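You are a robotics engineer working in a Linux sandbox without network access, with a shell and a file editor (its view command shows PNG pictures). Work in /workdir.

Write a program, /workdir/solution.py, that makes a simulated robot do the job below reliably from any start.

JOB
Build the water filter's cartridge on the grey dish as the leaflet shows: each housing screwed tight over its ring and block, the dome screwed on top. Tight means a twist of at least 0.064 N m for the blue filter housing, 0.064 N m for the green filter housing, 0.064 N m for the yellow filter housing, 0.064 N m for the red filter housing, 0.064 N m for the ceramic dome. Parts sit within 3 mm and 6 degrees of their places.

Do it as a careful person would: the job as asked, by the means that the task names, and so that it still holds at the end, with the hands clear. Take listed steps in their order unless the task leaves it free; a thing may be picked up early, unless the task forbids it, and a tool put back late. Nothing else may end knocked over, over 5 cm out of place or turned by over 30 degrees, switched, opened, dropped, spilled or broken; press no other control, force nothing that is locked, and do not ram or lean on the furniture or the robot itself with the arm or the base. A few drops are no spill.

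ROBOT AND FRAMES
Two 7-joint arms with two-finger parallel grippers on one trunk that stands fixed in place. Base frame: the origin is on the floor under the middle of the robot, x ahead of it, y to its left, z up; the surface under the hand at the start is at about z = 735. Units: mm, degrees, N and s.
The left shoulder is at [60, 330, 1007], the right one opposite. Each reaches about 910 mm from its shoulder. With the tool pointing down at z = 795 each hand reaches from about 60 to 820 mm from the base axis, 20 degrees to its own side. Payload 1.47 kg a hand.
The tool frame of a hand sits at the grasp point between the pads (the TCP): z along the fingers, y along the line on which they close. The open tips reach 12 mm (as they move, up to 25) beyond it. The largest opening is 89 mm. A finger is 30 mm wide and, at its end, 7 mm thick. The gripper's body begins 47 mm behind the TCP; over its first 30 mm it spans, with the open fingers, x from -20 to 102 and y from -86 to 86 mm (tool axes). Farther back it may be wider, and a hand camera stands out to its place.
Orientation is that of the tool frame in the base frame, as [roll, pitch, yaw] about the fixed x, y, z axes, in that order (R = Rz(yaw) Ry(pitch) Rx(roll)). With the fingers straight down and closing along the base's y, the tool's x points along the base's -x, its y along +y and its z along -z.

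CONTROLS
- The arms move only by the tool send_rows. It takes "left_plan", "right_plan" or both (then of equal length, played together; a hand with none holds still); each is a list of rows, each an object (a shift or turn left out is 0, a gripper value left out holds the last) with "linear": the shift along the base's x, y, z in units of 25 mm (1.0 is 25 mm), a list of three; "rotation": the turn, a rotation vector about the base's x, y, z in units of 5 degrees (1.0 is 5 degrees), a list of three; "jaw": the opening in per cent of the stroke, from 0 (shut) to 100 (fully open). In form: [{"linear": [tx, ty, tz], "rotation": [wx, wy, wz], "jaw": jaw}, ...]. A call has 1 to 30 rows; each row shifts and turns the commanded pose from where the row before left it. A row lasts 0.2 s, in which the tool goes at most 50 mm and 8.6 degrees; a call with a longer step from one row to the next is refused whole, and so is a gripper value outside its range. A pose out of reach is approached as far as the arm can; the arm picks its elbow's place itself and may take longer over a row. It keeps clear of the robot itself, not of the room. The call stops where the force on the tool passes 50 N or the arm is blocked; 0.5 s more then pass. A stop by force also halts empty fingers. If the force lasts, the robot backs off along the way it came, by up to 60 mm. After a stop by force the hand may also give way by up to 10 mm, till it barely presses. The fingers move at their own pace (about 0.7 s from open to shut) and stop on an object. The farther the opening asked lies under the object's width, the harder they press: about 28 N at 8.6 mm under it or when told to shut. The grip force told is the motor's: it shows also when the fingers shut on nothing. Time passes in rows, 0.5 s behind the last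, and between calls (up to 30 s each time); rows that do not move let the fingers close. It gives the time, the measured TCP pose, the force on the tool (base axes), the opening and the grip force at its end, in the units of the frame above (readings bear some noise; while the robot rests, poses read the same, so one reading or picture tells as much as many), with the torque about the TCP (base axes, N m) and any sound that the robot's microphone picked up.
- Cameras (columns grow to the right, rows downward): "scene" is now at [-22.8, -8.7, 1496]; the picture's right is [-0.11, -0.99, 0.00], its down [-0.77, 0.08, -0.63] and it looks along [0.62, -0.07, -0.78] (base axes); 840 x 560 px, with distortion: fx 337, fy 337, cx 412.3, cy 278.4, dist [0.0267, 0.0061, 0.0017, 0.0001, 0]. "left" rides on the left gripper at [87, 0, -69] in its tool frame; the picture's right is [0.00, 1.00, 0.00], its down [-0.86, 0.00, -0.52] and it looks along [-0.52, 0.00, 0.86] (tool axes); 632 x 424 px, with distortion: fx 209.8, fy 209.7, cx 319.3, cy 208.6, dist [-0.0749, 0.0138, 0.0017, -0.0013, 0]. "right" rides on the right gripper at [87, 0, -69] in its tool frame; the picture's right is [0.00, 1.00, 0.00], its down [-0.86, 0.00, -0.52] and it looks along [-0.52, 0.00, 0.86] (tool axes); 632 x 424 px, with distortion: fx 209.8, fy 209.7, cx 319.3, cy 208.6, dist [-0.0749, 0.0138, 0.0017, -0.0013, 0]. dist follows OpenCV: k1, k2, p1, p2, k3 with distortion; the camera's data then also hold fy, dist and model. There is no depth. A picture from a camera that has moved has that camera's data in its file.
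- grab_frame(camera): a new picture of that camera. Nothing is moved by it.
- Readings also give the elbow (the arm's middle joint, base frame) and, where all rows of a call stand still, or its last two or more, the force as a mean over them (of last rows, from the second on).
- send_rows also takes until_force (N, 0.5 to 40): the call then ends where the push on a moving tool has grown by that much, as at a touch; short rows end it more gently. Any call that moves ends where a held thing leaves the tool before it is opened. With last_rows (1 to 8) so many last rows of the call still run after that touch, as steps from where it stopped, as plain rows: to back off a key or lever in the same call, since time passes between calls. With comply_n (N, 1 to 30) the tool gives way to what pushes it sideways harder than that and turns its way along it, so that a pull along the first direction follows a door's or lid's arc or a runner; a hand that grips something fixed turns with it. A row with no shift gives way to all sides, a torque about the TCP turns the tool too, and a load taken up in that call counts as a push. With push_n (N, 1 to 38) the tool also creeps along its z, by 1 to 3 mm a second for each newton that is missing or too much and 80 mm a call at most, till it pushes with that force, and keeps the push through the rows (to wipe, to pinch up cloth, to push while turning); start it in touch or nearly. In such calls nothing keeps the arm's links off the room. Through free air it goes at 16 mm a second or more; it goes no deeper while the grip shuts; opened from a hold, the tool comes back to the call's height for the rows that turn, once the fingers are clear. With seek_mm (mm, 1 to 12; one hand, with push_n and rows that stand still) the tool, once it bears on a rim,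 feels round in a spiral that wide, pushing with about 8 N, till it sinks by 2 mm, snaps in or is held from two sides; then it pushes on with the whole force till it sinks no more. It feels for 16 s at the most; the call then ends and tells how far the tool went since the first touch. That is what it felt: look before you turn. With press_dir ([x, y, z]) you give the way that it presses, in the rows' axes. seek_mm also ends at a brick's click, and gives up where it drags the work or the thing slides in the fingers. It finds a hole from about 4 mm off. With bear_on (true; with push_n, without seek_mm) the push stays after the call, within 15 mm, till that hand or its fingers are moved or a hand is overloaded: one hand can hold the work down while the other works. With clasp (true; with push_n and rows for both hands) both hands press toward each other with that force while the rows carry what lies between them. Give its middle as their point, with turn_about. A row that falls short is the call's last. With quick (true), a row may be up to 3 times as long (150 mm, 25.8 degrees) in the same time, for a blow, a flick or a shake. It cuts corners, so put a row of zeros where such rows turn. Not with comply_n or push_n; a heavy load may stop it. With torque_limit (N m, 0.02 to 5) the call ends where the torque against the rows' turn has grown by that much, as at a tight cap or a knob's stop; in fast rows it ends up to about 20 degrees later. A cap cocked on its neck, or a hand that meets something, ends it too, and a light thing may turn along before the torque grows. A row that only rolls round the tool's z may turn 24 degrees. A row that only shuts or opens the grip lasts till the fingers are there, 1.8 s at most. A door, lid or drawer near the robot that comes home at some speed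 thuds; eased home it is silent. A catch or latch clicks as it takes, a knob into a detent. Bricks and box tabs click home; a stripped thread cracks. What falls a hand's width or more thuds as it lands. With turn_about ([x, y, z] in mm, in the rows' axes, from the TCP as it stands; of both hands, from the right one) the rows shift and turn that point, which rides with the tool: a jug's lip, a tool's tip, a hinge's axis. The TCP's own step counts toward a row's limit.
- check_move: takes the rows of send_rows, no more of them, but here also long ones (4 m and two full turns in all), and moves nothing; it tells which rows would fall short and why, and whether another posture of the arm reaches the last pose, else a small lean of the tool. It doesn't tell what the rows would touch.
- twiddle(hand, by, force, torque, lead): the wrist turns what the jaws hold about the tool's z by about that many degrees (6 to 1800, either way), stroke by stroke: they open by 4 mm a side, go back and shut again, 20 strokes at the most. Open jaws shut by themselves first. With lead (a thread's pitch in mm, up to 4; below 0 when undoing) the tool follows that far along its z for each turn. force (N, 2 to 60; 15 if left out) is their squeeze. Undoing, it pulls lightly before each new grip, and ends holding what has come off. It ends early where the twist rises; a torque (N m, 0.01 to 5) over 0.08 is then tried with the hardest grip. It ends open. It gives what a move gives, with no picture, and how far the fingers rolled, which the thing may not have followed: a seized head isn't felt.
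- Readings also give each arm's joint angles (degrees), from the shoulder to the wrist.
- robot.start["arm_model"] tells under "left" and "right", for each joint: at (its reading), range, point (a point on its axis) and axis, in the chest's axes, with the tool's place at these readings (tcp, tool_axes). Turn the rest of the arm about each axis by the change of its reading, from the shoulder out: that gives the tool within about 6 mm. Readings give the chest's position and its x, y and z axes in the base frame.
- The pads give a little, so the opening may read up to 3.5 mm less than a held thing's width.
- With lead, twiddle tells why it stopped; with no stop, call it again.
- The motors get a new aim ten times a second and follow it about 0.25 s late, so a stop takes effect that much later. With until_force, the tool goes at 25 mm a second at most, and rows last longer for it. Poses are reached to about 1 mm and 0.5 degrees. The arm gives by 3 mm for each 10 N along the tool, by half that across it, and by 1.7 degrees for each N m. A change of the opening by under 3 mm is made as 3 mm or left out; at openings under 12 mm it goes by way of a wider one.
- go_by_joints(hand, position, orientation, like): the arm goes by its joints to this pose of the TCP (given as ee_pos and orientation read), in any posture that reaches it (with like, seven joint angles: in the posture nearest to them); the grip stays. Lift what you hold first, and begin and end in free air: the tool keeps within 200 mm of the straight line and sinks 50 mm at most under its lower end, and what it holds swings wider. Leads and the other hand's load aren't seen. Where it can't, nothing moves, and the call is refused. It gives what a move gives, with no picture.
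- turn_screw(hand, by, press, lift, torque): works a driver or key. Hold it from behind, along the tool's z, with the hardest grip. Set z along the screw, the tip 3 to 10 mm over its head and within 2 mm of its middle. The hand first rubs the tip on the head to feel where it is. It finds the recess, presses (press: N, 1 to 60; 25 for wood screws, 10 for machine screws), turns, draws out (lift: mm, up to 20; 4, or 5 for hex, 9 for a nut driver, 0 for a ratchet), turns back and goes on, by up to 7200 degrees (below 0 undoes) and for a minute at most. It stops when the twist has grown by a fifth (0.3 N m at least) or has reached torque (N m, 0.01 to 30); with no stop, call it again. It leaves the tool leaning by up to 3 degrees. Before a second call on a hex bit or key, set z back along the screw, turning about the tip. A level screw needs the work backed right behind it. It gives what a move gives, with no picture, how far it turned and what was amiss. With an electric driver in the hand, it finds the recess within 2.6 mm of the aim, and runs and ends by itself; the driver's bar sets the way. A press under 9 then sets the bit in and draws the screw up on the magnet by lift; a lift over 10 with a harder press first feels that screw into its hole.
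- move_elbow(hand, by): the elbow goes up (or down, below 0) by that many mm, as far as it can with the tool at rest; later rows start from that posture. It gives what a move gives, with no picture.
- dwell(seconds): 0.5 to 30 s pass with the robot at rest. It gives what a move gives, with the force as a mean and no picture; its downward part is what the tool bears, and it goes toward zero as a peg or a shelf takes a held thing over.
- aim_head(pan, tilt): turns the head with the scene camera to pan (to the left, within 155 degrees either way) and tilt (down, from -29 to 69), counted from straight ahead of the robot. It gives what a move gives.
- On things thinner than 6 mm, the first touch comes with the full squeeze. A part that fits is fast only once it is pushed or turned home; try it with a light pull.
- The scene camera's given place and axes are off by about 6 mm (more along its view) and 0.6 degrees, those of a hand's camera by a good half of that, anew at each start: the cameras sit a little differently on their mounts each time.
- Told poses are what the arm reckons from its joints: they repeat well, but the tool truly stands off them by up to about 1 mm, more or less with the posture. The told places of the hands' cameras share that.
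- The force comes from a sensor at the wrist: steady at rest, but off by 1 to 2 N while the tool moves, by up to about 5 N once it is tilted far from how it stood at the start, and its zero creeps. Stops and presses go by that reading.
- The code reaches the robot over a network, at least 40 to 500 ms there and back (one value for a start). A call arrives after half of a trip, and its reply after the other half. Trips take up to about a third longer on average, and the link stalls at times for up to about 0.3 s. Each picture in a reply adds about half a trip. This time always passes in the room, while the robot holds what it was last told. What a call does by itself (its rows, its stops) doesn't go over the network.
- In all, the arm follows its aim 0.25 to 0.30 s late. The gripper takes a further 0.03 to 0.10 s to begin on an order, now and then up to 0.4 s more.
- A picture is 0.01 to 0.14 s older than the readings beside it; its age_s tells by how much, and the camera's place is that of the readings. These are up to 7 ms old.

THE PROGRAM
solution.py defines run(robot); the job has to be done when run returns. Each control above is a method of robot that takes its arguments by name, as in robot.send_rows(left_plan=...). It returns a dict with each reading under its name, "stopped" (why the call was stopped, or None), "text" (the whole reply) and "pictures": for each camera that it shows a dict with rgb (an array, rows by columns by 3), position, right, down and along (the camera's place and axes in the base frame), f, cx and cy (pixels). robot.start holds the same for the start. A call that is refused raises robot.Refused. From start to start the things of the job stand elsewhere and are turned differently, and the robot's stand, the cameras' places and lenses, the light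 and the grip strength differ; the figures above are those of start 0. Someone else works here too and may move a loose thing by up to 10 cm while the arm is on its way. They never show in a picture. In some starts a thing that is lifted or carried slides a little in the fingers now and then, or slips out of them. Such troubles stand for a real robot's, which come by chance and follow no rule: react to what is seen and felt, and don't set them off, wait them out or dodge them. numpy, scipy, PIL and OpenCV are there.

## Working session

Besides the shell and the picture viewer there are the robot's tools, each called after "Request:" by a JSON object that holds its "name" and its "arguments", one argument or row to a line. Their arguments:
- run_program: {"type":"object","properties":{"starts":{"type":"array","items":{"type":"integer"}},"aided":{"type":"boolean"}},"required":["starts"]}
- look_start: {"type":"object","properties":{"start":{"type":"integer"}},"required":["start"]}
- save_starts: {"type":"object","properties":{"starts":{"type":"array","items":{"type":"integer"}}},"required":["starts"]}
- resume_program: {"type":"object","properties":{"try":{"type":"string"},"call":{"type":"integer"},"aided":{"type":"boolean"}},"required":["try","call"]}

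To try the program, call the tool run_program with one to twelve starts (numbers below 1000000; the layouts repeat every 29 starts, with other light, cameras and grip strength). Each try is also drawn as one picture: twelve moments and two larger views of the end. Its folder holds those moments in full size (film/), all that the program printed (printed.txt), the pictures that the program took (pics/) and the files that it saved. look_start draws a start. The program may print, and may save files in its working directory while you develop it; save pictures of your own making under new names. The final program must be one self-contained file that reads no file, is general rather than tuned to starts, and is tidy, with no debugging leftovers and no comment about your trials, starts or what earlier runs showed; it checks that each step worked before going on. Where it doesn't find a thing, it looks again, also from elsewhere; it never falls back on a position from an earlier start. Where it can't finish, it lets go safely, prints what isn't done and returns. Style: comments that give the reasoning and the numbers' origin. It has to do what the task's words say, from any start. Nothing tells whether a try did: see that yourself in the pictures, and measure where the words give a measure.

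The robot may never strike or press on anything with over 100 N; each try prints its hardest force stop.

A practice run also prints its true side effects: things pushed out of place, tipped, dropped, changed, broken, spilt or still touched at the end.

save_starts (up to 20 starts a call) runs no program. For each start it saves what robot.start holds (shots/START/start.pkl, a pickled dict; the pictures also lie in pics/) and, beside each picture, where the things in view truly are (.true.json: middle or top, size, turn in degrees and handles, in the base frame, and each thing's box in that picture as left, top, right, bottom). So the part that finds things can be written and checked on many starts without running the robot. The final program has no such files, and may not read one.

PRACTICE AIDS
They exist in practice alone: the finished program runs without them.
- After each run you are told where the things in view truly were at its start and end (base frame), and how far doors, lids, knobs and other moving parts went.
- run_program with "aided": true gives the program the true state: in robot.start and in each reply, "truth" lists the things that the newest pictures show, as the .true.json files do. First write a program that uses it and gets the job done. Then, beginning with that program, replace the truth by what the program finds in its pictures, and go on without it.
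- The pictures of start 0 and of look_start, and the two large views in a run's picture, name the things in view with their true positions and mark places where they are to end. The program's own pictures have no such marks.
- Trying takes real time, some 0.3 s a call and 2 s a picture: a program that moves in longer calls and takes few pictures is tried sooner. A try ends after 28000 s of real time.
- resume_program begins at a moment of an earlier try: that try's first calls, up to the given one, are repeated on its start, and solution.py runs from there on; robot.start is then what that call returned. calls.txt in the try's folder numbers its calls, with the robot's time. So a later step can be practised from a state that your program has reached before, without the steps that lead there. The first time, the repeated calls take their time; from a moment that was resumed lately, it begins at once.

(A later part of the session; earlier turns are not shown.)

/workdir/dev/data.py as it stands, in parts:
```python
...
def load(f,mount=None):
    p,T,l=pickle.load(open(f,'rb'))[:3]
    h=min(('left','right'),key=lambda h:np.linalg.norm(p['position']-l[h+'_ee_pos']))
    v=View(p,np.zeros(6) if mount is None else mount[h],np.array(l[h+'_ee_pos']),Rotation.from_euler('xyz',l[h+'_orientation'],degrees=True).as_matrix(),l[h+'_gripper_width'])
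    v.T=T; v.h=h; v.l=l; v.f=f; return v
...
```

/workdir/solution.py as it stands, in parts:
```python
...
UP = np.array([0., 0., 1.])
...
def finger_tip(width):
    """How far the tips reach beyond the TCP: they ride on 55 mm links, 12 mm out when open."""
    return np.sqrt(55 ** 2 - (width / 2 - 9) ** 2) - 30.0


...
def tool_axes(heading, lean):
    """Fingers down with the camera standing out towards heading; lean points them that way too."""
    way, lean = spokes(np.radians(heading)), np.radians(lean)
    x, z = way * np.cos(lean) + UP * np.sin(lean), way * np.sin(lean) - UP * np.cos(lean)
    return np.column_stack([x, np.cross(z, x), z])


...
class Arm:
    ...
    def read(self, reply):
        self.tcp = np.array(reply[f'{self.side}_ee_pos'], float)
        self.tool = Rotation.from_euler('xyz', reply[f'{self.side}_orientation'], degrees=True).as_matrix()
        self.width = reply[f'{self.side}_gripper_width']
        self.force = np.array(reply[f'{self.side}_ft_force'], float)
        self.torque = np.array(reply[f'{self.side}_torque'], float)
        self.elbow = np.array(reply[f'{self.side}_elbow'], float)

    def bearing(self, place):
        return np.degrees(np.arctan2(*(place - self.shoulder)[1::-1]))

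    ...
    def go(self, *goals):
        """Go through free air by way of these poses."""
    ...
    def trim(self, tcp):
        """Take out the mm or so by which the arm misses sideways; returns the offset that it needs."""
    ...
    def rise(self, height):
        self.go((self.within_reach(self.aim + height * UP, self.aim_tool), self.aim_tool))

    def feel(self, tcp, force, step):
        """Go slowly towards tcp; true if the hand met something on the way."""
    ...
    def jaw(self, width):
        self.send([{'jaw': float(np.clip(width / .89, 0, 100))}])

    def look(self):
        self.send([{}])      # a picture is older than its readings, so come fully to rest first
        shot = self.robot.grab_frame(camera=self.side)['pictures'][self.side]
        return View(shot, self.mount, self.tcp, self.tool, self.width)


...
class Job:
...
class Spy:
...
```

```bash
cd /workdir; cat src/e_job.py; cat src/z_dev.py; cat dev/build.py
```

```text
# -------------------------------------------------------------------------------------- the job

LEANS = (0, 12, 24, 35, 45)      # a leaning hand reaches farther
RING_LEAN = 33
HOVER = 55.0                     # over a grip: the tips clear the tallest part, and the view is close


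def grip_width(part):
    return RING_WALL if part.kind == 'ring' else 2 * part.radius


def open_width(part):
    return grip_width(part) + 12.5


def grip_pose(part, foot, heading, lean, side=0):
    """The tool's pose for gripping an upright part.

    A ring squashed across creeps out, so its wall is pinched (on the given side) with the lowest
    corners of leaning fingers. A block is held so high that the tips stay over the neck."""
    lowest = {'ring': -0.5, 'block': NECK_HEIGHT + 2, 'housing': 4.0, 'dome': 3.0}[part.kind]
    across = -13 * min(lean / RING_LEAN, 1)      # where the part's side crosses the tips' edge
    tool = tool_axes(heading, lean)
    touch = foot + (lowest + (15 + across) * np.sin(np.radians(lean))) * UP
    aside = side * (part.radius - RING_WALL / 2)
    return touch - tool @ [across, aside, finger_tip(grip_width(part))], tool


@dataclass
class Hold:
    """A part in the fingers: its foot and axis in the tool's frame, and the opening it keeps."""
    part: Part
    foot: np.ndarray
    axis: np.ndarray
    width: float

    def pose_for(self, foot, heading):
        """The tool's pose that sets the part upright at foot."""
        x, y, z = self.axis
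        tool = tool_axes(heading, np.degrees(np.arctan2(x, -z)))
        tool = turn(-np.degrees(np.arcsin(y)) * spokes(np.radians(heading))) @ tool
        return foot - tool @ self.foot, tool

    def frame(self, tool):
        """The part's axes in the room, with y about along the line on which the fingers close."""
        x = unit(np.cross([0, 1, 0], self.axis))
        return tool @ np.column_stack([x, np.cross(self.axis, x), self.axis])

    def skin(self, tcp, tool):
        rims = np.vstack([r * around(12) + z * UP for r, z in self.part.hull])
        return tcp + tool @ self.foot + rims @ self.frame(tool).T


class Job:
    def __init__(self, robot):
        self.robot = robot
        self.arms = [Arm(robot, side) for side in ('left', 'right')]
        self.arm = None              # the one at work; the other rests
        self.hold = None
        self.dish, self.loose = make_dish(), leaflet_steps()
        self.built = [self.dish]
        self.base = self.dish        # the uppermost part that has a neck
        self.leaflet = None
        self.drainer = []
        self.failed_grips = []

    # ---- room for the arm

    def obstacles(self, skip):
        """What stands on the table, as upright cylinders: x, y, radius, top."""
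        things = [(*part.foot[:2], part.radius, part.foot[2] + part.height)
                  for part in self.loose + self.built if part.foot is not None and part not in skip]
        if not any(part.kind == 'ring' for part in skip):
            things += [(*place, 50, TABLE + RAIL_HEIGHT) for place in self.drainer]
        return np.array(things).reshape(-1, 4)

    def distance(self, points, skip=()):
        """From each point to the nearest obstacle."""
        things = self.obstacles(skip)
        aside = np.linalg.norm(points[:, None, :2] - things[:, :2], axis=2) - things[:, 2]
        gaps = np.maximum(aside, points[:, 2:] - things[:, 3]).min(1, initial=500)
        if self.leaflet is not None:
            x, y, z = (points - self.leaflet).T
            faces = [.89 * (z * LEAFLET_SLOPE - x), np.abs(y) - LEAFLET_HALF,
                     z - LEAFLET_HEIGHT, x - LEAFLET_DEPTH]
            gaps = np.minimum(gaps, np.max(faces, 0) - 10)      # it stands up to 2 degrees askew
        return gaps

    def clearance(self, arm, pose, width, skip=()):
        points, radii = arm.body(*pose, width)
        if self.hold:
            skin = self.hold.skin(*pose)
            points, radii = np.vstack([points, skin]), np.r_[radii, np.zeros(len(skin))]
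        return (self.distance(points, skip) - radii).min()

    def awkwardness(self, arm, pose, width, skip):
        """Zero for a pose with room all round and well within reach, above 100 for a doubtful one."""
        tcp, tool = pose
        spare = min(arm.spare_reach(tcp, tool), arm.spare_reach(tcp + HOVER * UP, tool))
        lean = angle_between(tool[:, 2], -UP)
        if spare < 0 or abs(arm.twist(*pose)) > arm.TWIST_LIMIT - lean + 1:
            return np.inf
        room = self.clearance(arm, pose, width, skip)
        return 2 * max(20 - spare, 0) + 2 * max(15 - room, 0) + 30 * max(4 - room, 0)

    def use(self, arm):
        if self.arm is not None and self.arm is not arm:
            self.travel(*self.arm.rest_pose())
        self.arm = arm

    def travel(self, tcp, tool):
        """Go up, across and down, as low as leaves 15 mm of room."""
        arm = self.arm
        for level in np.arange(min(arm.aim[2], tcp[2]), 1150, 15):
            ends = [(arm.within_reach(np.r_[place[:2], max(place[2], level)], axes), axes)
                    for place, axes in ((arm.aim, arm.aim_tool), (tcp, tool))]
            if all(self.clearance(arm, pose, arm.width) > 15 for pose in arm.path(*ends, 15)):
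                break
        arm.go(*ends)
        if np.linalg.norm(arm.elbow - arm.raised_elbow(*ends[1])) > 70:
            e0 = arm.elbow - arm.raised_elbow(*ends[1])  #DEV
            arm.set_posture(*ends[1])
            dev('elbow', None, None, e0, arm.elbow - arm.raised_elbow(*ends[1]))  #DEV
        if np.linalg.norm(arm.aim - tcp) > .1:
            arm.go((tcp, tool))

    # ---- finding things

    def survey_views(self):
        """Four pictures from 350 mm up, with the cameras looking straight down."""
        views = []
        for arm in sorted(self.arms, key=lambda arm: arm is not self.arm):
            self.use(arm)
            for y in (350, 90):
                self.travel(np.array([590., arm.sign * y, 985.]), tool_axes(0, 28))
                views.append(arm.look())
        return views

    def note_places(self, views, area, step):
        """Update where the dish and the loose parts stand; returns those that were seen."""
        found = find_parts(views, [self.dish] + self.loose, area, step)
        for part, (score, foot) in found.items():
            dev('seen', part, foot, score)  #DEV
            if part is not self.dish:
                part.foot = foot
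        return found

    def calibrate(self, arm):
        """Find how the camera truly sits on the hand, from four different views of the dish."""
        self.use(arm)
        arm.jaw(89)
        views = []
        for _ in range(16):
            twist, lean, height = ((0, 0, 130), (-70, 0, 70), (0, 30, 85), (70, 0, 70))[len(views)]
            tcp, heading = self.dish.foot + height * UP, arm.bearing(self.dish.foot)
            tool = tool_axes(heading + twist, lean)
            if np.linalg.norm((tcp - arm.shoulder)[:2]) > 690:     # too far for upright fingers
                tcp, tool = tcp + 15 * UP, tool_axes(heading + .6 * twist, 30)
            elif arm.spare_reach(tcp, tool) < 0:
                tool = tool_axes(heading + twist, 0)
            tcp = arm.within_reach(tcp, tool)
            while self.clearance(arm, (tcp, tool), 89) < 20:
                tcp = arm.within_reach(tcp + 10 * UP, tool)
            self.travel(tcp, tool)
            view = arm.look()
            found = find_parts([view], [self.dish], near(self.dish.foot, 130), 3)
            if not found:
                raise Trouble('the dish is not where it was seen')
            moved = np.linalg.norm(found[self.dish][1] - self.dish.foot) > 25
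            self.dish.foot = found[self.dish][1]
            views = [] if moved else views + [view]
            if len(views) == 4:
                # The spreads are the brief's for a hand camera, more along its view.
                fit = Fit(views, self.dish, self.dish.foot, [20, 20, 0, 0, 0, 4, 4, 8, .3, .3, .3],
                          search=25)
                dev('cal', self.dish, fit.foot, fit.support, fit.mount)  #DEV
                if fit.support > .62:      # a true fit has 0.7 or more, a false one about 0.45
                    arm.mount[:], self.dish.foot = fit.mount, fit.foot
                    return
                views = []
        raise Trouble(f'the views of the {arm.side} camera do not agree')

    def prepare(self):
        for arm in self.arms:
            arm.set_posture(*arm.rest_pose())
            arm.jaw(0)
        views = self.survey_views()
        self.leaflet = find_leaflet(views)
        found = find_parts(views, [self.dish], WORK_AREA, 4)
        if not found:
            raise Trouble('no dish in sight')
        self.dish.foot = found[self.dish][1]
        for arm in reversed(self.arms):
            self.calibrate(arm)
        self.leaflet = find_leaflet(views)       # the views share the mounts, now set right
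        dev('leaflet', None, self.leaflet)  #DEV
        self.note_places(views, WORK_AREA, 3)
        self.drainer = [part.foot[:2] + (0, shift) for part in self.loose for shift in (-22, 22)
                        if part.kind == 'ring' and part.foot is not None]

    # ---- taking a part

    def choose_grip(self, part):
        """The arm, heading, lean and side that suit best."""
        ring = part.kind == 'ring'
        options = []
        for arm in self.arms:
            bearing = arm.bearing(part.foot)
            for lean in (RING_LEAN,) if ring else LEANS:
                seat = self.seat(part)
                onward = min(self.awkwardness(arm, grip_pose(part, seat, arm.bearing(seat) + twist, lean),
                                              open_width(part), self.built + [part])
                             for twist in range(-90, 91, 30))
                for heading in range(-180, 180, 10):
                    for side in (1, -1) if ring else (0,):
                        pose = grip_pose(part, part.foot, heading, lean, side)
                        cost = (self.awkwardness(arm, pose, open_width(part), [part]) + min(onward, 100)
                                + lean + abs(wrapped(heading - bearing)) / 15
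                                + np.linalg.norm(part.foot - arm.shoulder) / 50)
                        if ring and part.foot[2] > TABLE + 5:      # close between the drainer's rails
                            cost += min(abs(heading), 30)
                        options.append((cost, arm, heading, lean, side))
        cost, *grip = min(options, key=lambda option: option[0])
        dev('grip', part, None, cost, grip[0].side, grip[1:])  #DEV
        if cost == np.inf:
            raise Trouble('it is out of reach')
        return grip

    def take(self, part):
        for _ in range(4):
            if part.foot is None:
                self.note_places(self.survey_views(), WORK_AREA, 3)
            if part.foot is None:
                raise Trouble('it is not in sight')
            arm, *grip = self.choose_grip(part)
            self.use(arm)
            arm.jaw(open_width(part))
            tcp, tool = grip_pose(part, part.foot, *grip)
            self.travel(tcp + HOVER * UP, tool)
            view = arm.look()
            expected = part.foot
            others = [other for other in self.loose + [self.dish]
                      if other.foot is not None and np.linalg.norm(other.foot - expected) < 200]
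            score, part.foot = find_parts([view], others, near(expected, 120), 2).get(part, (0, None))
            if score < .25:
                part.foot = None
                continue
            fit = Fit([view], part, part.foot, [3, 3], search=3)
            part.foot = fit.foot
            dev('close', part, fit.foot, score, fit.support, fit=fit)  #DEV
            if np.linalg.norm(part.foot - expected) < 10:
                break
        else:
            raise Trouble('it does not stay in one place')
        tcp, tool = grip_pose(part, part.foot, *grip)
        arm.go((tcp + (part.height + 8) * UP, tool))
        if arm.feel(tcp, 4, 5) and arm.tcp[2] - tcp[2] > 3:
            raise Trouble('the fingers met something on the way down')
        self.grip(part)
        arm.rise(HOVER)
        self.check_hold()

    def grip(self, part):
        arm = self.arm
        arm.jaw(max(grip_width(part) - 7, 0))      # about 20 N
        if not (1.2 < arm.width < 7 if part.kind == 'ring' else -4 < arm.width - grip_width(part) < 2):
            raise Trouble(f'the fingers shut to {arm.width:.1f} mm')
        self.hold = Hold(part, (part.foot - arm.tcp) @ arm.tool, part.axis @ arm.tool, arm.width)
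        if part.kind != 'ring':
            self.hold.foot[1] = 0      # the fingers centre it
        part.foot = None

    def check_hold(self):
        if self.arm.width < self.hold.width - 2:
            self.hold = None
            raise Trouble('it slipped out of the fingers')

    # ---- setting it on the stack

    def seat(self, part):
        """Where the part's foot belongs."""
        floor = self.base.foot + (self.base.height - NECK_HEIGHT) * UP
        return floor + (RING_HEIGHT if part.kind == 'housing' else 0) * UP

    def neck_top(self):
        return self.base.foot + self.base.height * UP

    def measure_stack(self, view):
        """Update the stack's place from its uppermost neck and what already sits there."""
        above = self.built[self.built.index(self.base) + 1:]
        floor = self.base.height - NECK_HEIGHT
        model = replace(self.base, tubes=self.base.tubes + [
            (inner, outer, bottom + floor, top + floor)
            for part in above for inner, outer, bottom, top in part.tubes],
            circles=self.base.circles + [(part.radius, floor + z) for part in above if part.kind == 'ring' for z in (.6, 4.4)])
        fit = Fit([view], model, self.base.foot, [5, 5], search=8)
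        dev('stack', self.base, fit.foot, fit.support, fit=fit)  #DEV
        for part in self.built:
            part.foot = np.r_[fit.foot[:2], part.foot[2]]

    def measure_hold(self, view):
        arm, hold = self.arm, self.hold
        fit = Fit([view if hold.part.kind == 'ring' else view.unmasked()], hold.part, arm.tcp + arm.tool @ hold.foot, [3, 3, 1, 6, 6] if hold.part.kind == 'ring' else [3, 3, 0, 0, 0], hold.frame(arm.tool))
        dev('expect', hold.part, arm.tcp + arm.tool @ hold.foot)  #DEV
        dev('held', hold.part, fit.foot, fit.support, fit.state[3:5], fit=fit)  #DEV
        hold.foot, hold.axis = (fit.foot - arm.tcp) @ arm.tool, fit.axis @ arm.tool

    def set_on(self, part):
        arm, hold = self.arm, self.hold
        seat = self.seat(part)
        wanted = arm.TWIST_LIMIT if part.kind in ('housing', 'dome') and hold.axis[2] < -.99 else 0
        twist = min(range(-140, 141, 10), key=lambda twist: abs(twist - wanted) / 15 + self.awkwardness(
            arm, hold.pose_for(seat, arm.bearing(seat) + twist), open_width(part), self.built))
        heading = arm.bearing(seat) + twist
        top = max(other.foot[2] + other.height for other in self.built)
        aside = 0 if part.kind == 'ring' else -40
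        self.travel(*hold.pose_for(np.r_[seat[:2], top + 25] + aside * spokes(np.radians(heading)), heading))
        self.check_hold()
        view = arm.look()
        score, foot = find_parts([view], [self.dish], near(self.dish.foot, 130), 3).get(self.dish, (0, None))
        dev('dish', self.dish, foot, score)
        if score > .35 and np.linalg.norm(foot - self.dish.foot) > 8:
            for other in self.built:
                other.foot = np.r_[foot[:2], other.foot[2]]
            return self.set_on(part)
        self.measure_hold(view)
        if part.kind != 'ring':
            view.hide(hold.skin(arm.tcp, arm.tool))
        self.measure_stack(view)
        seat = self.seat(part)
        seat = seat + dev_offset(part, arm)  #DEV
        arm.go(hold.pose_for(np.r_[seat[:2], top + 20], heading), hold.pose_for(np.r_[seat[:2], top + 4], heading))
        a0, m0 = arm.aim, arm.tcp - arm.aim  #DEV
        offset = arm.trim(arm.aim)
        dev('over', part, arm.tcp + arm.tool @ hold.foot, m0, arm.tcp - a0, offset)  #DEV
        tcp, tool = hold.pose_for(seat, heading)
        arm.feel(tcp + offset - 3 * UP, 2 if part.kind == 'ring' else 6, 1.5)
        short = (arm.tcp - tcp)[2]
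        dev('touch', part, arm.tcp + arm.tool @ hold.foot, arm.tcp - tcp)  #DEV
        if part.kind != 'ring' and short > 5:
            arm.send([{}] * 3, push_n=10, seek_mm=4, press_dir=[0, 0, -1])
            arm.aim = arm.tcp
            dev('seek', part, arm.tcp + arm.tool @ hold.foot, arm.tcp - tcp, arm.force)  #DEV
        if part.kind in ('housing', 'dome'):
            part.foot = arm.tcp + arm.tool @ hold.foot
            self.screw(part)
        self.hold = None
        arm.jaw(open_width(part))
        arm.rise(HOVER)
        part.foot = self.seat(part)
        view = arm.look()
        fit = Fit([view], part, part.foot, [1, 1, 3, 5, 5])
        dev('done', part, fit.foot, fit.support, fit.foot - part.foot, fit.state[3:5], fit=fit)  #DEV

    def swing(self, part, angle, step, lead=0.0, **options):
        """Turn the hand clockwise about the stack, following the thread down."""
        arm, count = self.arm, int(np.ceil(abs(angle) / step))
        before = arm.twist(arm.tcp, arm.tool)
        poses = [(part.foot + turn(-done * UP) @ (arm.aim - part.foot) - lead * done / 360 * UP,
                  turn(-done * UP) @ arm.aim_tool) for done in angle * np.arange(1, count + 1) / count]
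        stopped = arm.follow(poses, **options)
        return before - arm.twist(arm.tcp, arm.tool), stopped

    def screw(self, part):
        arm, hold = self.arm, self.hold
        bearing = arm.bearing(part.foot)
        now = wrapped(heading_of(arm.tool) - bearing)
        limits = []
        for way in (-5, 5):
            twist = now
            while self.awkwardness(arm, hold.pose_for(part.foot, bearing + twist + way), open_width(part), self.built + [part]) < 45:
                twist += way
            limits.append(twist)
        turned, small_steps = 0, 0
        for _ in range(80):
            room = wrapped(heading_of(arm.tool) - bearing) - limits[0]
            if room < 5:
                arm.jaw(open_width(part))
                self.swing(part, -min(limits[1] - limits[0] - room, max(430 - turned, 60)), 8)
                arm.jaw(grip_width(part) - 7)
            elif small_steps:
                turned += self.swing(part, 2.5, 2.5)[0]
                if arm.torque[2] > .16:
                    dev('tight', part, None, turned, _, arm.torque, arm.force, SPY[0].T.get('filter dish', {}).get('yaw'))  #DEV
                    return
                small_steps = 3 if arm.torque[2] > .035 else small_steps - 1
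            else:
                done, stopped = self.swing(part, room, 8 if turned < 250 else 4, THREAD_PITCH, torque_limit=.06)
                turned, small_steps = turned + done, 3 if stopped else 0
        raise Trouble('it does not come tight')

    def build(self):
        self.prepare()
        while self.loose:
            part = self.loose[0]
            for attempt in range(4):
                try:
                    self.take(part)
                    self.set_on(part)
                    break
                except Trouble as trouble:
                    dev('TROUBLE', part, None, trouble)
                    if attempt == 3: raise
                    self.hold = None
                    self.arm.jaw(open_width(part))
                    self.arm.rise(HOVER)
                    self.arm.look()
            self.built.append(self.loose.pop(0))
            if part.kind == 'housing':
                self.base = part
        self.use(None)


def run(robot):
    robot = Spy(robot)  #DEV
    try:  #DEV
        Job(robot).build()
    except Exception:  #DEV
        import traceback; traceback.print_exc(file=robot.log); print('EXC')  #DEV


import pickle, time
np.set_printoptions(precision=1, suppress=True, floatmode='fixed', linewidth=200)
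SPY = []
def fmt(v):
    return f'{v:.2f}' if isinstance(v, (float, np.floating)) else '[' + ' '.join(f'{x:.{1 if np.abs(v).max() > .6 else 2}f}' for x in v) + ']' if isinstance(v, np.ndarray) else str(v)
class Spy:
    def __init__(s, robot):
        s.r = robot; s.start = robot.start; s.Refused = robot.Refused; s.T = {}; s.last = robot.start; s.n = 0; s.h = 'left'; s.pic = 0
        s.log = open('log.txt', 'w', buffering=1); s.trace = open('trace.txt', 'w', buffering=1); SPY.append(s); s.t0 = time.time()
    def __getattr__(s, name):
        def call(**kw):
            try: rep = getattr(s.r, name)(**kw)
            except s.Refused as e:
                print(s.n, name, 'REFUSED', e, file=s.log); raise
            s.n += 1
            s.h = 'left' if 'left_plan' in kw else 'right' if 'right_plan' in kw else kw.get('hand', s.h)
            tr = rep.get('truth') or []
            moved = []
            for t in (tr['things'] if isinstance(tr, dict) else tr):
                o = s.T.get(t['name']); s.T[t['name']] = t
                if o and (np.abs(np.subtract(o['centre'], t['centre'])).max() > 1.5 or abs(o['tilt'] - t['tilt']) > 1.5): moved.append(t)
            if 'left_ee_pos' in rep: s.last = rep
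            l = s.last; h = s.h; R = Rotation.from_euler('xyz', l[h + '_orientation'], degrees=True).as_matrix()
            print(s.n, name[:4], len(kw.get(h + '_plan', [])), h[0], l['time_s'], l[h + '_ee_pos'], l[h + '_orientation'], 'F', l[h + '_ft_force'], 'T', l[h + '_torque'][2], 'w', l[h + '_gripper_width'], l[h + '_grip_force'], 'j3', l[h + '_joint angles'][2],
                  (rep.get('stopped') or '')[:150], *[f"| {t['name'][:14]} {t['centre']} tilt {t['tilt']} inhand {fmt((np.array(t['centre']) - l[h + '_ee_pos']) @ R)}" for t in moved], file=s.trace)
            if 'seek_mm' in kw: print('   ', rep['text'][:400].replace('\n', ' '), {k: v for k, v in rep.items() if k not in s.start and k != 'truth'}, file=s.trace)
            if name == 'grab_frame':
                s.pic = s.n
                pickle.dump((rep['pictures'][kw['camera']], dict(s.T), {k: v for k, v in l.items() if k not in ('pictures', 'truth')}), open(f'p{s.n:04d}.pkl', 'wb'))
            return rep
        return call
def dev(tag, part, foot, *more, fit=None):
    if not SPY: return
    s = SPY[0]; l = s.last; text = ''
    t = s.T.get(part.name if part else tag)
    if t:
        true = np.array([*t['centre'][:2], t['foot_top_z'][0]], float)
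        y = Rotation.from_euler('xyz', l[s.h + '_orientation'], degrees=True).as_matrix()[:, 1]; x = np.cross(UP, y)
        text = f"true {true.astype(int).tolist()} tilt {t['tilt']:.0f}" + ('' if foot is None else f' err {fmt(np.array([x, y, UP]) @ (foot - true))}')
    elif foot is not None: text = fmt(foot)
    print(s.n, f"{l['time_s']:.0f}s", tag, (part.name.split()[0] + ' ' + part.kind) if part else '', text, *map(fmt, more), file=s.log)
    if fit is not None:
        with open('fits.pkl', 'ab') as f: pickle.dump((s.pic, tag, dict(fit.part.__dict__), fit.state, fit.start_frame, fit.support), f)
def dev_offset(part, arm):
    return np.zeros(3)
import glob,sys
final=len(sys.argv)>1
s=''.join(open(f).read() for f in sorted(glob.glob('/workdir/src/[a-y]_*.py' if final else '/workdir/src/[a-z]_*.py')))
if final: s=''.join(l for l in s.splitlines(True) if '#DEV' not in l)
compile(s,'solution.py','exec'); open('/workdir/solution.py','w').write(s); print(len(s.splitlines()),'lines')
```

```bash
cd /workdir; cat dev/data.py; cat dev/lg.sh dev/tr.sh; cat dev/fits.py; ls runs/019_start0 | head -30; ls runs/019_start0/pics | head -3; nproc; free -g; df -h . | tail -1
```

```text
import pickle,glob,sys,numpy as np,cv2,time
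exec(''.join(open(f).read() for f in sorted(glob.glob('/workdir/src/[a-y]_*.py'))))
np.set_printoptions(precision=2,suppress=True,floatmode='fixed',sign=' ',linewidth=200)
def load(f,mount=None):
    p,T,l=pickle.load(open(f,'rb'))[:3]
    h=min(('left','right'),key=lambda h:np.linalg.norm(p['position']-l[h+'_ee_pos']))
    v=View(p,np.zeros(6) if mount is None else mount[h],np.array(l[h+'_ee_pos']),Rotation.from_euler('xyz',l[h+'_orientation'],degrees=True).as_matrix(),l[h+'_gripper_width'])
    v.T=T; v.h=h; v.l=l; v.f=f; return v
def tfoot(v,n): t=v.T[n]; return np.array([*t['centre'][:2],t['foot_top_z'][0]],float)
RUNS=sorted(glob.glob('/workdir/runs/015_*'))
PARTS=[make_dish()]+leaflet_steps(); BY={p.name:p for p in PARTS}
def overlay(v,f,half=None,size=400,text=''):
    eye=(v.frame(f.state[5:])[1]-f.state[:3])@f.frame(f.state); P,_=visible_edges(f.part,eye); u=f.pixels(v,P,f.state)
    c=(u.max(0)+u.min(0))/2; half=half or (u.max(0)-u.min(0)).max()/2+10; S=size/2/half
    A=np.array([[S,0,size/2-S*c[0]],[0,S,size/2-S*c[1]]]); im=cv2.warpAffine(v.shot['rgb'],A,(size,size),flags=cv2.INTER_CUBIC)
    fr=sample(v.free,u[None])[0]>.99
    for q,k in zip(u@A[:,:2].T+A[:,2],fr): cv2.circle(im,tuple(np.round(q).astype(int)),1,(255,255,0) if k else (255,0,255),-1)
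    im=np.ascontiguousarray(im[::-1,::-1]); cv2.putText(im,text,(3,size-5),0,.45,(255,255,255),1); return im
def sheet(ims,C=4):
    ims=list(ims); ims+=[ims[0]*0]*(-len(ims)%C)
    cv2.imwrite('/workdir/pics/m1.png',np.vstack([np.hstack(ims[i:i+C]) for i in range(0,len(ims),C)])[...,::-1])
#!/bin/bash
# usage: lg.sh RUN PATTERN
grep -E "$2" /workdir/runs/$1/log.txt | sed -E 's/true \[[0-9]+, -?[0-9]+, ([0-9]+)\]/z\1/; s/ [0-9]+s//; s/ tilt 0//; s/ err//' | cut -c1-130
#!/bin/bash
awk -v a=$2 -v b=$3 '$1+0>=a && $1+0<=b' /workdir/runs/$1/trace.txt | grep -v grab | sed -E 's/ j3 [-0-9.]+//; s/\((left|right) hand\)//; s/; the commanded[^|]*//; s/\.0([],])/\1/g; s/, / /g; s/the force on the tool changed by as much as was asked/touch/; s/ send//' | cut -c1-${4:-230}
exec(open('/workdir/dev/data.py').read())
def run_dir(a): return sorted(glob.glob('/workdir/runs/*'+('' if a=='.' else a)))[-1]
def fits(d):
    out=[]
    with open(d+'/fits.pkl','rb') as fh:
        while True:
            try: n,tag,pd,state,frame,sup=pickle.load(fh)
            except EOFError: return out
            f=Fit.__new__(Fit); f.part=Part.__new__(Part); f.part.__dict__=pd; f.state=state; f.start_frame=frame; f.support=sup; f.n=n; f.tag=tag; f.d=d; out.append(f)
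def fview(f): return load(f'{f.d}/p{f.n:04d}.pkl',{'left':f.state[5:],'right':f.state[5:]})
if __name__=='__main__' and 'fits.py' in sys.argv[0]:
    import re
    F=[f for f in fits(run_dir(sys.argv[1])) if re.search(sys.argv[2],f'{f.n} {f.tag} {f.part.name}')]
    sheet([overlay(fview(f),f,size=int(sys.argv[3]) if len(sys.argv)>3 else 300,text=f'{f.n} {f.tag} {f.support:.2f}') for f in F],min(5,len(F)))
calls.txt
film
film.png
fits.pkl
log.txt
p0007.pkl
p0010.pkl
p0014.pkl
p0017.pkl
p0022.pkl
p0025.pkl
p0028.pkl
p0032.pkl
p0037.pkl
p0041.pkl
p0044.pkl
p0048.pkl
p0054.pkl
p0061.pkl
p0070.pkl
p0074.pkl
p0081.pkl
p0091.pkl
p0096.pkl
p0100.pkl
p0107.pkl
p0127.pkl
p0132.pkl
p0140.pkl
p0150.pkl
000_left.json
000_left.png
000_right.json
2
               total        used        free      shared  buff/cache   available
Mem:               3           0           3           0           0           3
Swap:              0           0           0
/dev/vda        252G  2.6G   79G   4% /
```

View /workdir/start0/pics/000_scene.png

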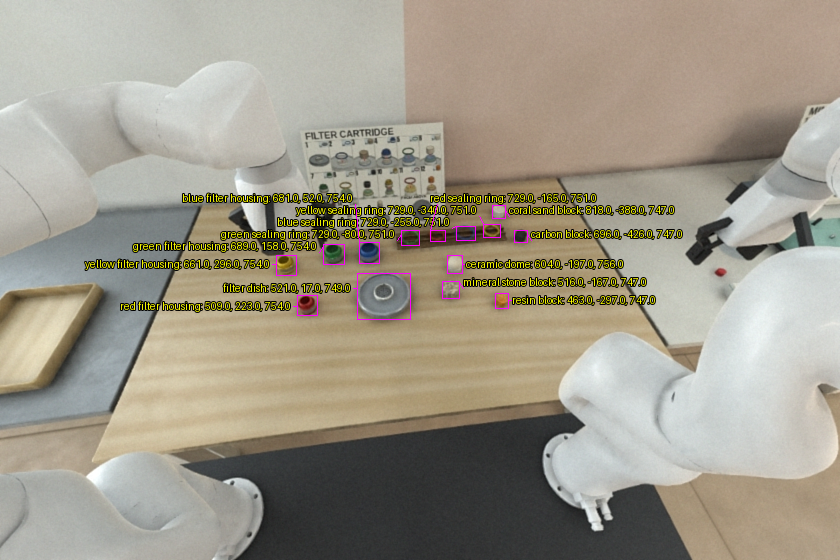

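```bash
cd /workdir; dev/lg.sh 019_start3 "ring|TROUBLE" | grep -v seen | head -70
```

```text
47 grip blue ring z749 47.83 right [0, 33, 1]
53 close blue ring z749 [-0.3 -1.9 0.0] 0.71 0.80
61 expect blue ring z788 tilt 1 [-0.8 0.9 0.0]
61 held blue ring z788 tilt 1 [-0.47 -0.11 -0.10] 0.71 [-1.1 -1.0]
65 over blue ring z766 tilt 2 [-0.5 -0.2 1.1] [0.4 -1.5 0.1] [-0.8 -0.3 0.1] [-0.7 0.9 0.0]
66 touch blue ring z763 tilt 2 [0.4 -0.7 0.3] [-0.2 -0.5 12.3]
70 done blue ring z751 [-0.8 1.0 -0.5] 0.54 [0.6 -2.5 -0.5] [9.2 6.7]
126 grip green ring z749 49.52 right [0, 33, 1]
131 close green ring z749 [-0.4 -1.2 0.0] 0.64 0.78
138 expect green ring z819 tilt 2 [2.7 -1.7 0.3]
138 held green ring z819 tilt 2 [-0.3 -1.2 0.3] 0.71 [0.4 -2.5]
142 over green ring z798 tilt 1 [-0.2 -1.2 0.1] [-0.33 -0.53 0.43] [-0.8 -0.3 -0.1] [0.29 -0.12 0.00]
143 touch green ring z794 tilt 1 [-0.2 -0.7 0.6] [-0.5 0.3 12.4]
147 done green ring z782 [-1.1 -0.7 1.2] 0.55 [-0.3 1.7 1.2] [-1.8 -0.4]
203 grip yellow ring z749 47.43 right [0, 33, 1]
209 close yellow ring z749 [-0.2 -1.4 0.0] 0.70 0.81
216 expect yellow ring z849 tilt 1 [1.6 0.7 0.5]
216 held yellow ring z849 tilt 1 [-0.1 -0.9 0.6] 0.73 [1.6 -1.9]
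220 over yellow ring z828 tilt 1 [-0.0 -1.4 0.5] [-0.5 1.2 -0.5] [0.5 0.9 -0.6] [0.29 -0.55 0.00]
221 touch yellow ring z825 tilt 1 [-0.0 -1.5 0.2] [0.5 -0.0 12.1]
225 done yellow ring z811 tilt 17 [0.3 -0.6 4.2] 0.60 [0.2 0.0 2.2] [-1.5 -0.5]
280 grip red ring z749 48.62 right [0, 33, 1]
286 close red ring z749 [-0.28 -0.45 0.00] 0.71 0.78
293 expect red ring z880 tilt 2 [0.5 -1.0 -0.5]
293 held red ring z880 tilt 2 [-0.1 -0.2 -0.6] 0.71 [0.6 -0.6]
297 over red ring z859 tilt 2 [-0.43 -0.44 0.15] [0.7 -0.1 -0.6] [-0.6 0.0 -0.9] [-0.6 -0.0 0.0]
298 touch red ring z858 tilt 2 [-0.17 -0.07 0.05] [-0.2 -0.2 14.0]
302 done red ring z845 [-0.2 -1.7 0.3] 0.73 [-0.3 -0.1 1.3] [-0.47 -0.51]
```

```bash
cd /workdir; dev/tr.sh 019_start0 48 130 210
```

```text
49 16 l 113.4 [330.6 519.4 1000] [179.8 0 35] F [0 0.2 -0.4] T 0.0 w 88.9 0.0 
50 go_b 0 l 115.8 [329.9 519.6 999.6] [-180 -0.1 34.8] F [-0.2 0.2 -0.3] T 0.0 w 88.9 0.0 
51 1 r 117.2 [329 -519.7 999.3] [-179.8 0 -34.8] F [0 -0.4 0.1] T 0.01 w 15.5 0.1 
52 15 r 120.7 [725.9 -226.2 830.8] [-179.9 -33 -0.2] F [0.4 0.1 -0.2] T 0.0 w 15.5 0.0 
53 1 r 121.5 [725.2 -225.9 831] [-179.8 -33.2 -0.2] F [0.1 -0.1 -0.4] T 0.02 w 15.5 0.0 
55 2 r 123.0 [726.4 -226 790.1] [-179.8 -33.2 -0.2] F [0.1 -0.3 0.1] T 0.04 w 15.5 0.1 
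56 3 r 124.1 [726.4 -225.9 776.9] [-179.8 -33.2 -0.2] F [0.1 -0.2 -0.4] T 0.03 w 15.5 0.1 
57 1 r 125.1 [726.5 -225.8 776.9] [-179.8 -33.2 -0.2] F [0.2 -0.2 -0.4] T 0.04 w 3.6 24.8  | blue sealing r [728 -255 753] tilt 2 inhand [-11.7 29.3 20.8]
58 2 r 126.1 [726.7 -226.3 831] [-179.8 -33.1 -0.3] F [0.3 -0.3 -0.5] T 0.05 w 3.6 24.9  | blue sealing r [728 -255 807] tilt 2 inhand [-11.9 28.8 20.8]
59 10 r 128.6 [501.1 39 814.8] [-180 -33.2 36.7] F [0.4 -0.5 -0.4] T 0.06 w 3.6 25.0  | blue sealing r [519 17 791] tilt 2 inhand [-12.0 28.3 20.6]
60 1 r 129.4 [500.9 39.5 814.9] [-179.9 -33.2 36.7] F [0.1 -0.3 -0.4] T 0.04 w 3.6 25.6 
62 2 r 130.6 [503.3 38 795.1] [-176.8 -34.5 35.3] F [0.3 0 -0.5] T 0.04 w 3.6 25.7  | blue sealing r [521 18 770] tilt 2 inhand [-11.8 27.8 20.8]
63 1 r 131.3 [502.9 38.3 795.4] [-176.9 -34.5 35.3] F [0.1 -0.2 -0.5] T 0.03 w 3.6 25.1 
64 1 r 132.1 [502.8 37.3 795.5] [-176.9 -34.5 35.3] F [0.2 -0.1 -0.6] T 0.03 w 3.6 25.4 
65 1 r 132.9 [502.9 38.4 795.4] [-176.9 -34.6 35.4] F [0.3 -0.1 -0.6] T 0.03 w 3.6 25.6 
66 13 r 134.3 [503 38.4 792] [-176.9 -34.6 35.3] F [0.3 -0.4 0.1] T 0.05 w 3.6 24.8 stopped in row 4 : touch| blue sealing r [521 18 767] tilt 2 inhand [-11.8 28.2 20.7]
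67 1 r 135.3 [502.9 38.3 791.9] [-176.9 -34.5 35.3] F [0.2 0 -0.3] T 0.03 w 15.8 0.2  | blue sealing r [521 16 753] tilt 0 inhand [-20.5 30.4 31.5]
68 2 r 136.4 [502.7 37.8 847.4] [-176.9 -34.6 35.4] F [0.3 0.1 -0.1] T 0.03 w 15.8 0.1 
69 1 r 137.1 [503.1 38.2 847.3] [-176.9 -34.6 35.3] F [0.3 0.1 -0.3] T 0.03 w 15.8 0.0 
71 1 r 138.5 [503.1 38.2 847.3] [-176.9 -34.5 35.3] F [0.3 -0.1 -0.3] T 0.03 w 57.6 0.0 
72 7 r 140.5 [517.7 -167.6 826.8] [-179.7 0 20.1] F [-0.2 -0.4 0.2] T 0.0 w 57.6 0.0 
73 1 r 141.2 [518.2 -167.6 827] [-179.8 0 20.1] F [-0.2 -0.3 0.2] T 0.01 w 57.6 0.0 
75 1 r 142.3 [516.9 -166 805.3] [-179.8 -0.1 20.1] F [-0.2 -0.2 -0.1] T 0.0 w 57.6 0.0 
76 7 r 144.3 [516.2 -166.7 772.5] [-179.8 0 20.1] F [0 -0.3 0.3] T 0.01 w 57.6 0.1 
77 1 r 145.2 [516.2 -166.6 772.7] [-179.8 0 20.1] F [0 -0.1 0.6] T 0.01 w 44.6 18.0 
78 2 r 146.3 [516.3 -166.7 827] [-179.8 0 20.1] F [-0.1 -0.3 -0.3] T 0.0 w 44.6 18.3  | mineral stone  [516 -167 802] tilt 0 inhand [-0.4 0.3 25]
79 6 r 148.1 [490.3 -7.4 825.2] [-179.9 0 36.7] F [0.1 -0.6 -0.5] T 0.01 w 44.6 18.1  | mineral stone  [490 -8 800] tilt 0 inhand [-0.6 0.3 25.2]
80 1 r 148.9 [489.8 -6.5 825.8] [-179.8 0 36.8] F [-0.1 -0.3 -0.5] T 0.0 w 44.6 18.2 
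82 3 r 150.4 [521.6 19.5 804.5] [-179.9 0 36.8] F [-0.1 -0.6 -0.5] T 0.0 w 44.6 17.9  | mineral stone  [521 19 779] tilt 0 inhand [-0.8 0.1 25.5]
83 1 r 151.3 [523.8 17.8 804.9] [-179.8 0 36.7] F [-0.2 -0.2 -0.4] T 0.01 w 44.6 18.0  | mineral stone  [523 17 780] tilt 0 inhand [-1.1 0.3 24.9]
84 1 r 152.1 [522.4 18.2 804.8] [-179.9 0 36.8] F [-0.1 -0.3 -0.4] T 0.0 w 44.6 18.0  | mineral stone  [521 18 780] tilt 0 inhand [-1.2 -0.6 24.8]
85 13 r 154.0 [522.1 17.6 798.7] [-179.9 0 36.8] F [-0.3 -0.7 -0.5] T 0.01 w 44.6 18.0 stopped in row 7 : touch| mineral stone  [521 17 774] tilt 0 inhand [-1.2 -0.1 24.7]
86 3 r 162.5 [519.5 12.1 788.4] [180 -1.4 36.8] F [-0.1 -0.1 0.4] T 0.01 w 44.6 18.0 stopped in row 3 : it sank and bears again or is held from two sides| filter dish [520 13 749] tilt 0 inhand [-0.0 -0.4 39.4]
87 1 r 163.4 [519.5 12 788.3] [180 -1.4 36.7] F [-0.2 -0.3 0] T 0.01 w 56.9 0.1 
88 2 r 164.4 [518.8 11.8 843.9] [180 -1.4 36.8] F [-0.1 -0.4 0.1] T 0.0 w 56.9 0.1 
89 1 r 165.2 [520.6 12 843.6] [-179.7 0 36.7] F [-0.2 -0.1 0.1] T 0.01 w 56.9 0.1 
90 1 r 166.0 [520.3 12 843.3] [-179.7 0.1 36.8] F [0 -0.3 0.1] T 0.0 w 56.9 0.0 
92 16 r 169.9 [330.2 -521 999.4] [179.9 0.1 -35] F [0 -0.4 0.3] T 0.01 w 56.9 0.1 
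93 1 l 170.9 [330.1 520 999.8] [-180 -0.1 34.8] F [-0.3 -0.1 -0.4] T 0.0 w 72.7 0.0 
94 17 l 174.9 [680.6 51.2 814] [-180 0.1 -20.3] F [0.1 -0.3 0.2] T -0.02 w 72.7 0.2  | blue filter ho [642 87 754] tilt 0 inhand [-48.5 -20.2 60.1]
95 1 l 175.6 [680.1 51.1 813.9] [179.9 0 -20.3] F [-0.1 -0.3 -0.3] T -0.01 w 72.7 0.1 
97 1 l 176.8 [680.1 51.1 814] [179.9 0 -20.3] F [-0.2 -0.4 -0.4] T -0.01 w 72.7 0.0 
98 7 l 178.8 [642.7 87.1 813.9] [179.9 -0.2 19.8] F [0 -0.2 -0.5] T -0.01 w 72.7 0.0 
99 1 l 179.6 [642.9 86.7 814.1] [179.9 -0.2 19.7] F [-0.1 -0.3 -0.4] T 0.0 w 72.7 0.0 
101 1 l 180.7 [642.2 86.7 805.2] [179.9 -0.2 19.7] F [-0.2 -0.3 -0.2] T -0.01 w 72.7 0.1 
102 10 l 183.3 [641.9 86.2 759.2] [179.9 -0.1 19.6] F [-0.2 -0.3 -0.1] T 0.0 w 72.7 0.0 
103 1 l 184.7 [641.9 86.3 759] [180 -0.1 19.6] F [-0.2 -0.2 -0.2] T -0.01 w 60.1 16.4 
104 2 l 185.8 [642.3 86.3 813.9] [179.9 -0.1 19.6] F [-0.1 -0.2 -0.4] T -0.02 w 60.1 16.8  | blue filter ho [643 86 809] tilt 0 inhand [0.6 0.5 4.9]
105 12 l 188.9 [532.1 -22.6 824.6] [-179.9 -0.2 105.4] F [-0.6 -0.3 -0.4] T 0.0 w 59.8 16.1  | blue filter ho [532 -22 820] tilt 0 inhand [0.6 0.1 4.6]
106 1 l 189.7 [532.6 -22.1 824.3] [-179.7 -0.3 105.5] F [-0.3 -0.2 -0.4] T 0.0 w 59.8 16.1 
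108 2 l 190.8 [520.1 12.3 803.4] [-180 -0.1 105.7] F [-0.2 -0.3 -0.6] T -0.01 w 59.8 16.1  | blue filter ho [520 13 799] tilt 0 inhand [0.7 0.1 4.4]
109 18 l 194.8 [519.7 12.3 783.1] [180 -0.2 105.6] F [-0.1 -0.5 0.1] T -0.01 w 59.8 16.0 stopped in row 17 : touch| blue filter ho [520 13 778] tilt 0 inhand [0.6 0.5 5.1]
110 30 l 202.1 [520 13 781.4] [-179.9 -0.2 -129.5] F [2.1 0.6 0.5] T -0.02 w 59.8 15.9  | blue filter ho [519 13 776] tilt 0 inhand [0.6 0.8 5.4]
111 7 l 204.1 [520.1 12.7 781] [180 0 175.6] F [2.8 0 0.6] T 0.0 w 59.8 16.0 
112 1 l 205.1 [519.5 13.5 779.8] [180 -0.5 175.5] F [-0.3 -0.4 -0.4] T -0.01 w 72.7 0.2 
113 18 l 209.2 [518.9 12.9 780.2] [179.9 -0.1 -44.3] F [-0.2 -0.2 -0.6] T 0.0 w 72.7 0.1 
114 1 l 210.4 [519.2 13 779.2] [-179.9 -0.1 -44.7] F [2.1 1.2 -0.4] T -0.01 w 58.7 16.2 
115 30 l 214.3 [519.1 13.2 778.8] [-179.8 -0.1 -97] F [1.1 0.2 -0.3] T -0.05 w 59.0 16.3 stopped in row 14 : the torque grew by the amount asked
116 1 l 215.1 [519.1 13.2 778.8] [-179.8 -0.1 -99.3] F [0.2 0.1 -0.2] T 0.06 w 58.7 16.9 
117 1 l 215.8 [519.1 13.2 778.8] [-179.9 -0.1 -101.8] F [0.1 0 -0.2] T 0.07 w 58.7 16.9 
118 1 l 216.6 [519.1 13.2 778.8] [-179.9 -0.1 -104.2] F [0 -0.2 -0.3] T 0.07 w 58.7 17.1 
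119 1 l 217.3 [519.1 13.2 778.7] [-179.9 -0.1 -106.5] F [-0.2 -0.3 -0.5] T 0.1 w 58.7 16.3 
120 1 l 218.1 [519.2 13.2 778.7] [-179.8 -0.1 -109.1] F [-0.3 -0.4 -0.2] T 0.1 w 58.7 16.7 
121 1 l 218.8 [519.2 13.2 778.7] [-179.8 -0.1 -111.6] F [-0.4 -0.3 -0.3] T 0.09 w 58.7 16.1 
122 1 l 219.6 [519.2 13.2 778.7] [-179.8 -0.1 -114] F [-0.2 0 -0.4] T 0.11 w 58.7 16.8 
123 1 l 220.4 [519.2 13.2 778.7] [-179.8 -0.2 -116.1] F [-0.3 -0.3 -0.4] T 0.32 w 58.7 16.5 
124 1 l 221.3 [519.1 12.8 778.9] [-179.8 -0.2 -116.8] F [-0.2 -0.4 -0.3] T 0.0 w 72.4 0.0 
125 2 l 222.3 [519.2 13.3 834] [-179.7 -0.2 -116.8] F [-0.3 -0.3 -0.8] T 0.0 w 72.4 0.0 
126 1 l 223.0 [519.5 13.2 833.8] [-179.8 -0.2 -116.8] F [-0.2 -0.3 -0.5] T 0.0 w 72.4 0.1 
128 20 l 227.7 [328.6 520.4 999.6] [179.9 0 35.2] F [0.1 -0.7 0.4] T -0.01 w 72.4 0.2 
129 1 r 228.9 [331.1 -520.5 998.9] [-180 0.1 -35.1] F [-0.2 -0.4 0.5] T 0.01 w 15.8 0.0 
130 17 r 232.9 [726.3 -53.3 831.1] [179.8 -32.9 0.1] F [0.2 0.4 0.2] T 0.01 w 15.8 0.1 
```

View /workdir/runs/019_start0/film.png

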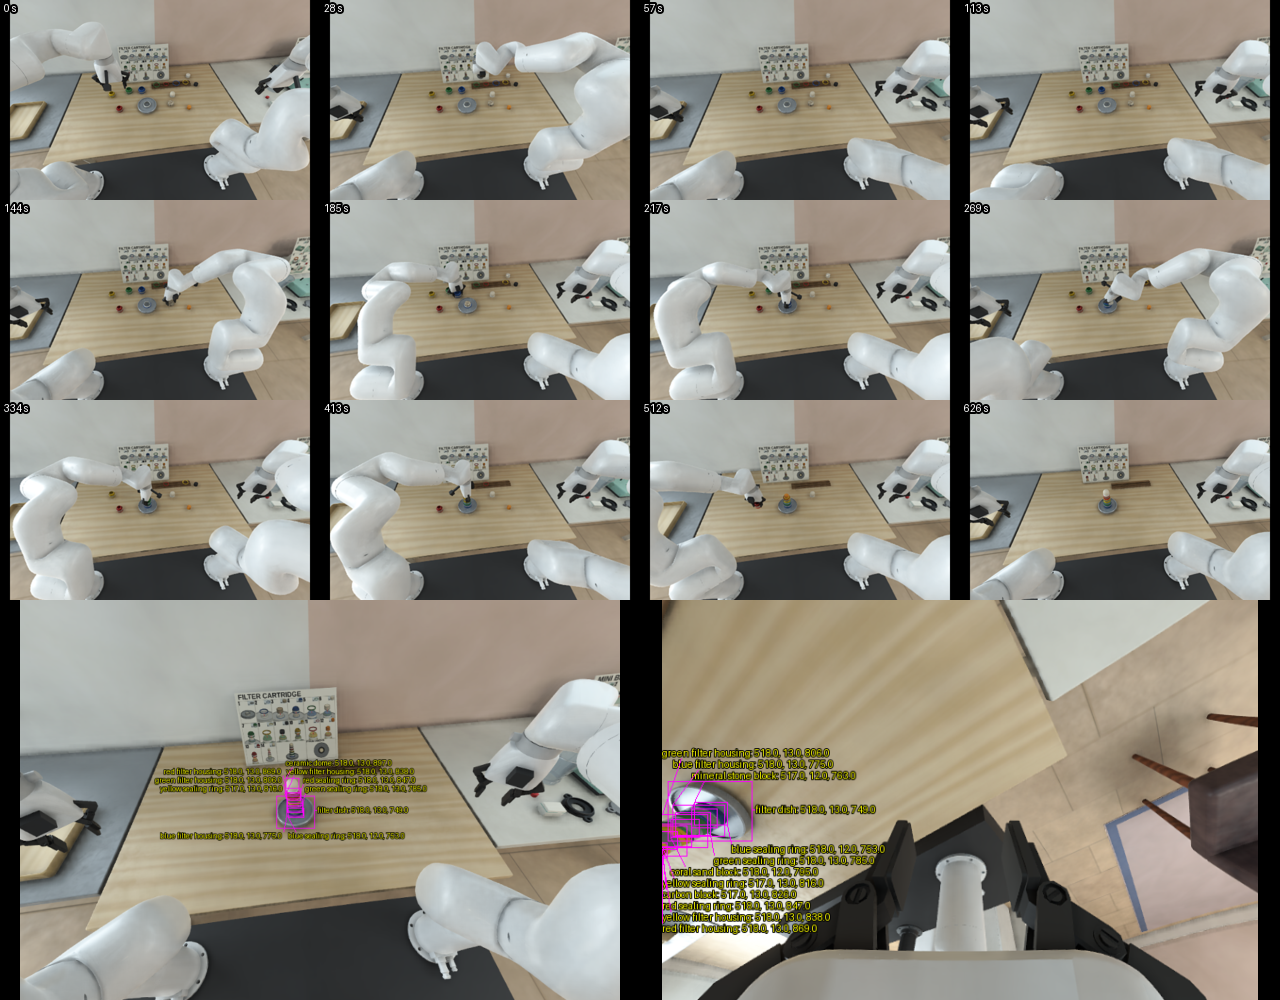

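```bash
cd /workdir; cat > dev/mkexp.py <<'EOF'
import glob,sys
s=''.join(open(f).read() for f in sorted(glob.glob('/workdir/src/[a-z]_*.py')))+open(sys.argv[1]).read()
compile(s,'solution.py','exec'); open('/workdir/solution.py','w').write(s)
EOF
python3 - <<'EOF'
import pickle,glob
for r,n in (('019_start3',225),('019_start4',217),('019_start5',293)):
    p,T,l=pickle.load(open(f'/workdir/runs/{r}/p{n:04d}.pkl','rb'))
    for k,t in T.items():
        if 'ring' in k and t['tilt']>5: print(r,t, T['filter dish']['centre'])
print(T.keys())
EOF
cat > dev/x1.py <<'EOF'

def run(robot):
    robot = Spy(robot)
    job = Job(robot)
    arm = job.arm = min(job.arms, key=lambda a: a.tcp[2])
    def T():
        arm.look(); return robot.T
    t = T()
    ring = [p for p in job.loose if p.kind == 'ring' and p.name in t and t[p.name]['tilt'] > 5][0]
    k = job.loose.index(ring) // 3
    floor = 751 + 31.35 * k; neck = 26.4 if k == 0 else ring.radius - 4
    def show(tag):
        t = T(); print(tag, 'tip-floor %.1f' % (arm.tcp[2] - finger_tip(arm.width) - floor), 'w', arm.width, np.subtract(t[ring.name]['centre'], [*t['filter dish']['centre'][:2], floor]), t[ring.name]['tilt'], t['filter dish']['centre'], arm.force)
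        return t[ring.name]['tilt']
    c = np.r_[t['filter dish']['centre'][:2], floor].astype(float)
    show('start')
    h0 = arm.bearing(c)
    for dh in (0, 60, -60):
        w = 2 * neck + 3
        arm.jaw(w)
        tool = tool_axes(h0 + dh, 0)
        arm.go((c + (finger_tip(w) + 40) * UP, tool), (c + (finger_tip(w) + 22) * UP, tool))
        off = arm.trim(arm.aim)
        arm.feel(c + off + (finger_tip(w) + 1) * UP, 5, 2)
        tilt = show('press %d' % dh)
        arm.rise(30)
        if tilt < 3: break
EOF
python3 dev/mkexp.py dev/x1.py
```

```text
019_start3 {'name': 'yellow sealing ring', 'centre': [602.0, -34.0, 823.0], 'size': [51.0, 51.0, 5.0], 'yaw': -66.0, 'tilt': 17, 'foot_top_z': [811.0, 835.0]} [600.0, -33.0, 749.0]
019_start4 {'name': 'yellow sealing ring', 'centre': [545.0, -32.0, 823.0], 'size': [51.0, 51.0, 5.0], 'yaw': -55.0, 'tilt': 17, 'foot_top_z': [810.0, 836.0]} [545.0, -34.0, 749.0]
019_start5 {'name': 'red sealing ring', 'centre': [407.0, 173.0, 855.0], 'size': [46.0, 46.0, 5.0], 'yaw': -35.0, 'tilt': 20, 'foot_top_z': [843.0, 866.0]} [410.0, 170.0, 749.0]
dict_keys(['filter dish', 'blue sealing ring', 'mineral stone block', 'green sealing ring', 'coral sand block', 'yellow sealing ring', 'carbon block', 'red sealing ring', 'resin block', 'blue filter housing', 'green filter housing', 'yellow filter housing', 'red filter housing', 'ceramic dome', 'wooden drainer', 'leaflet'])
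```

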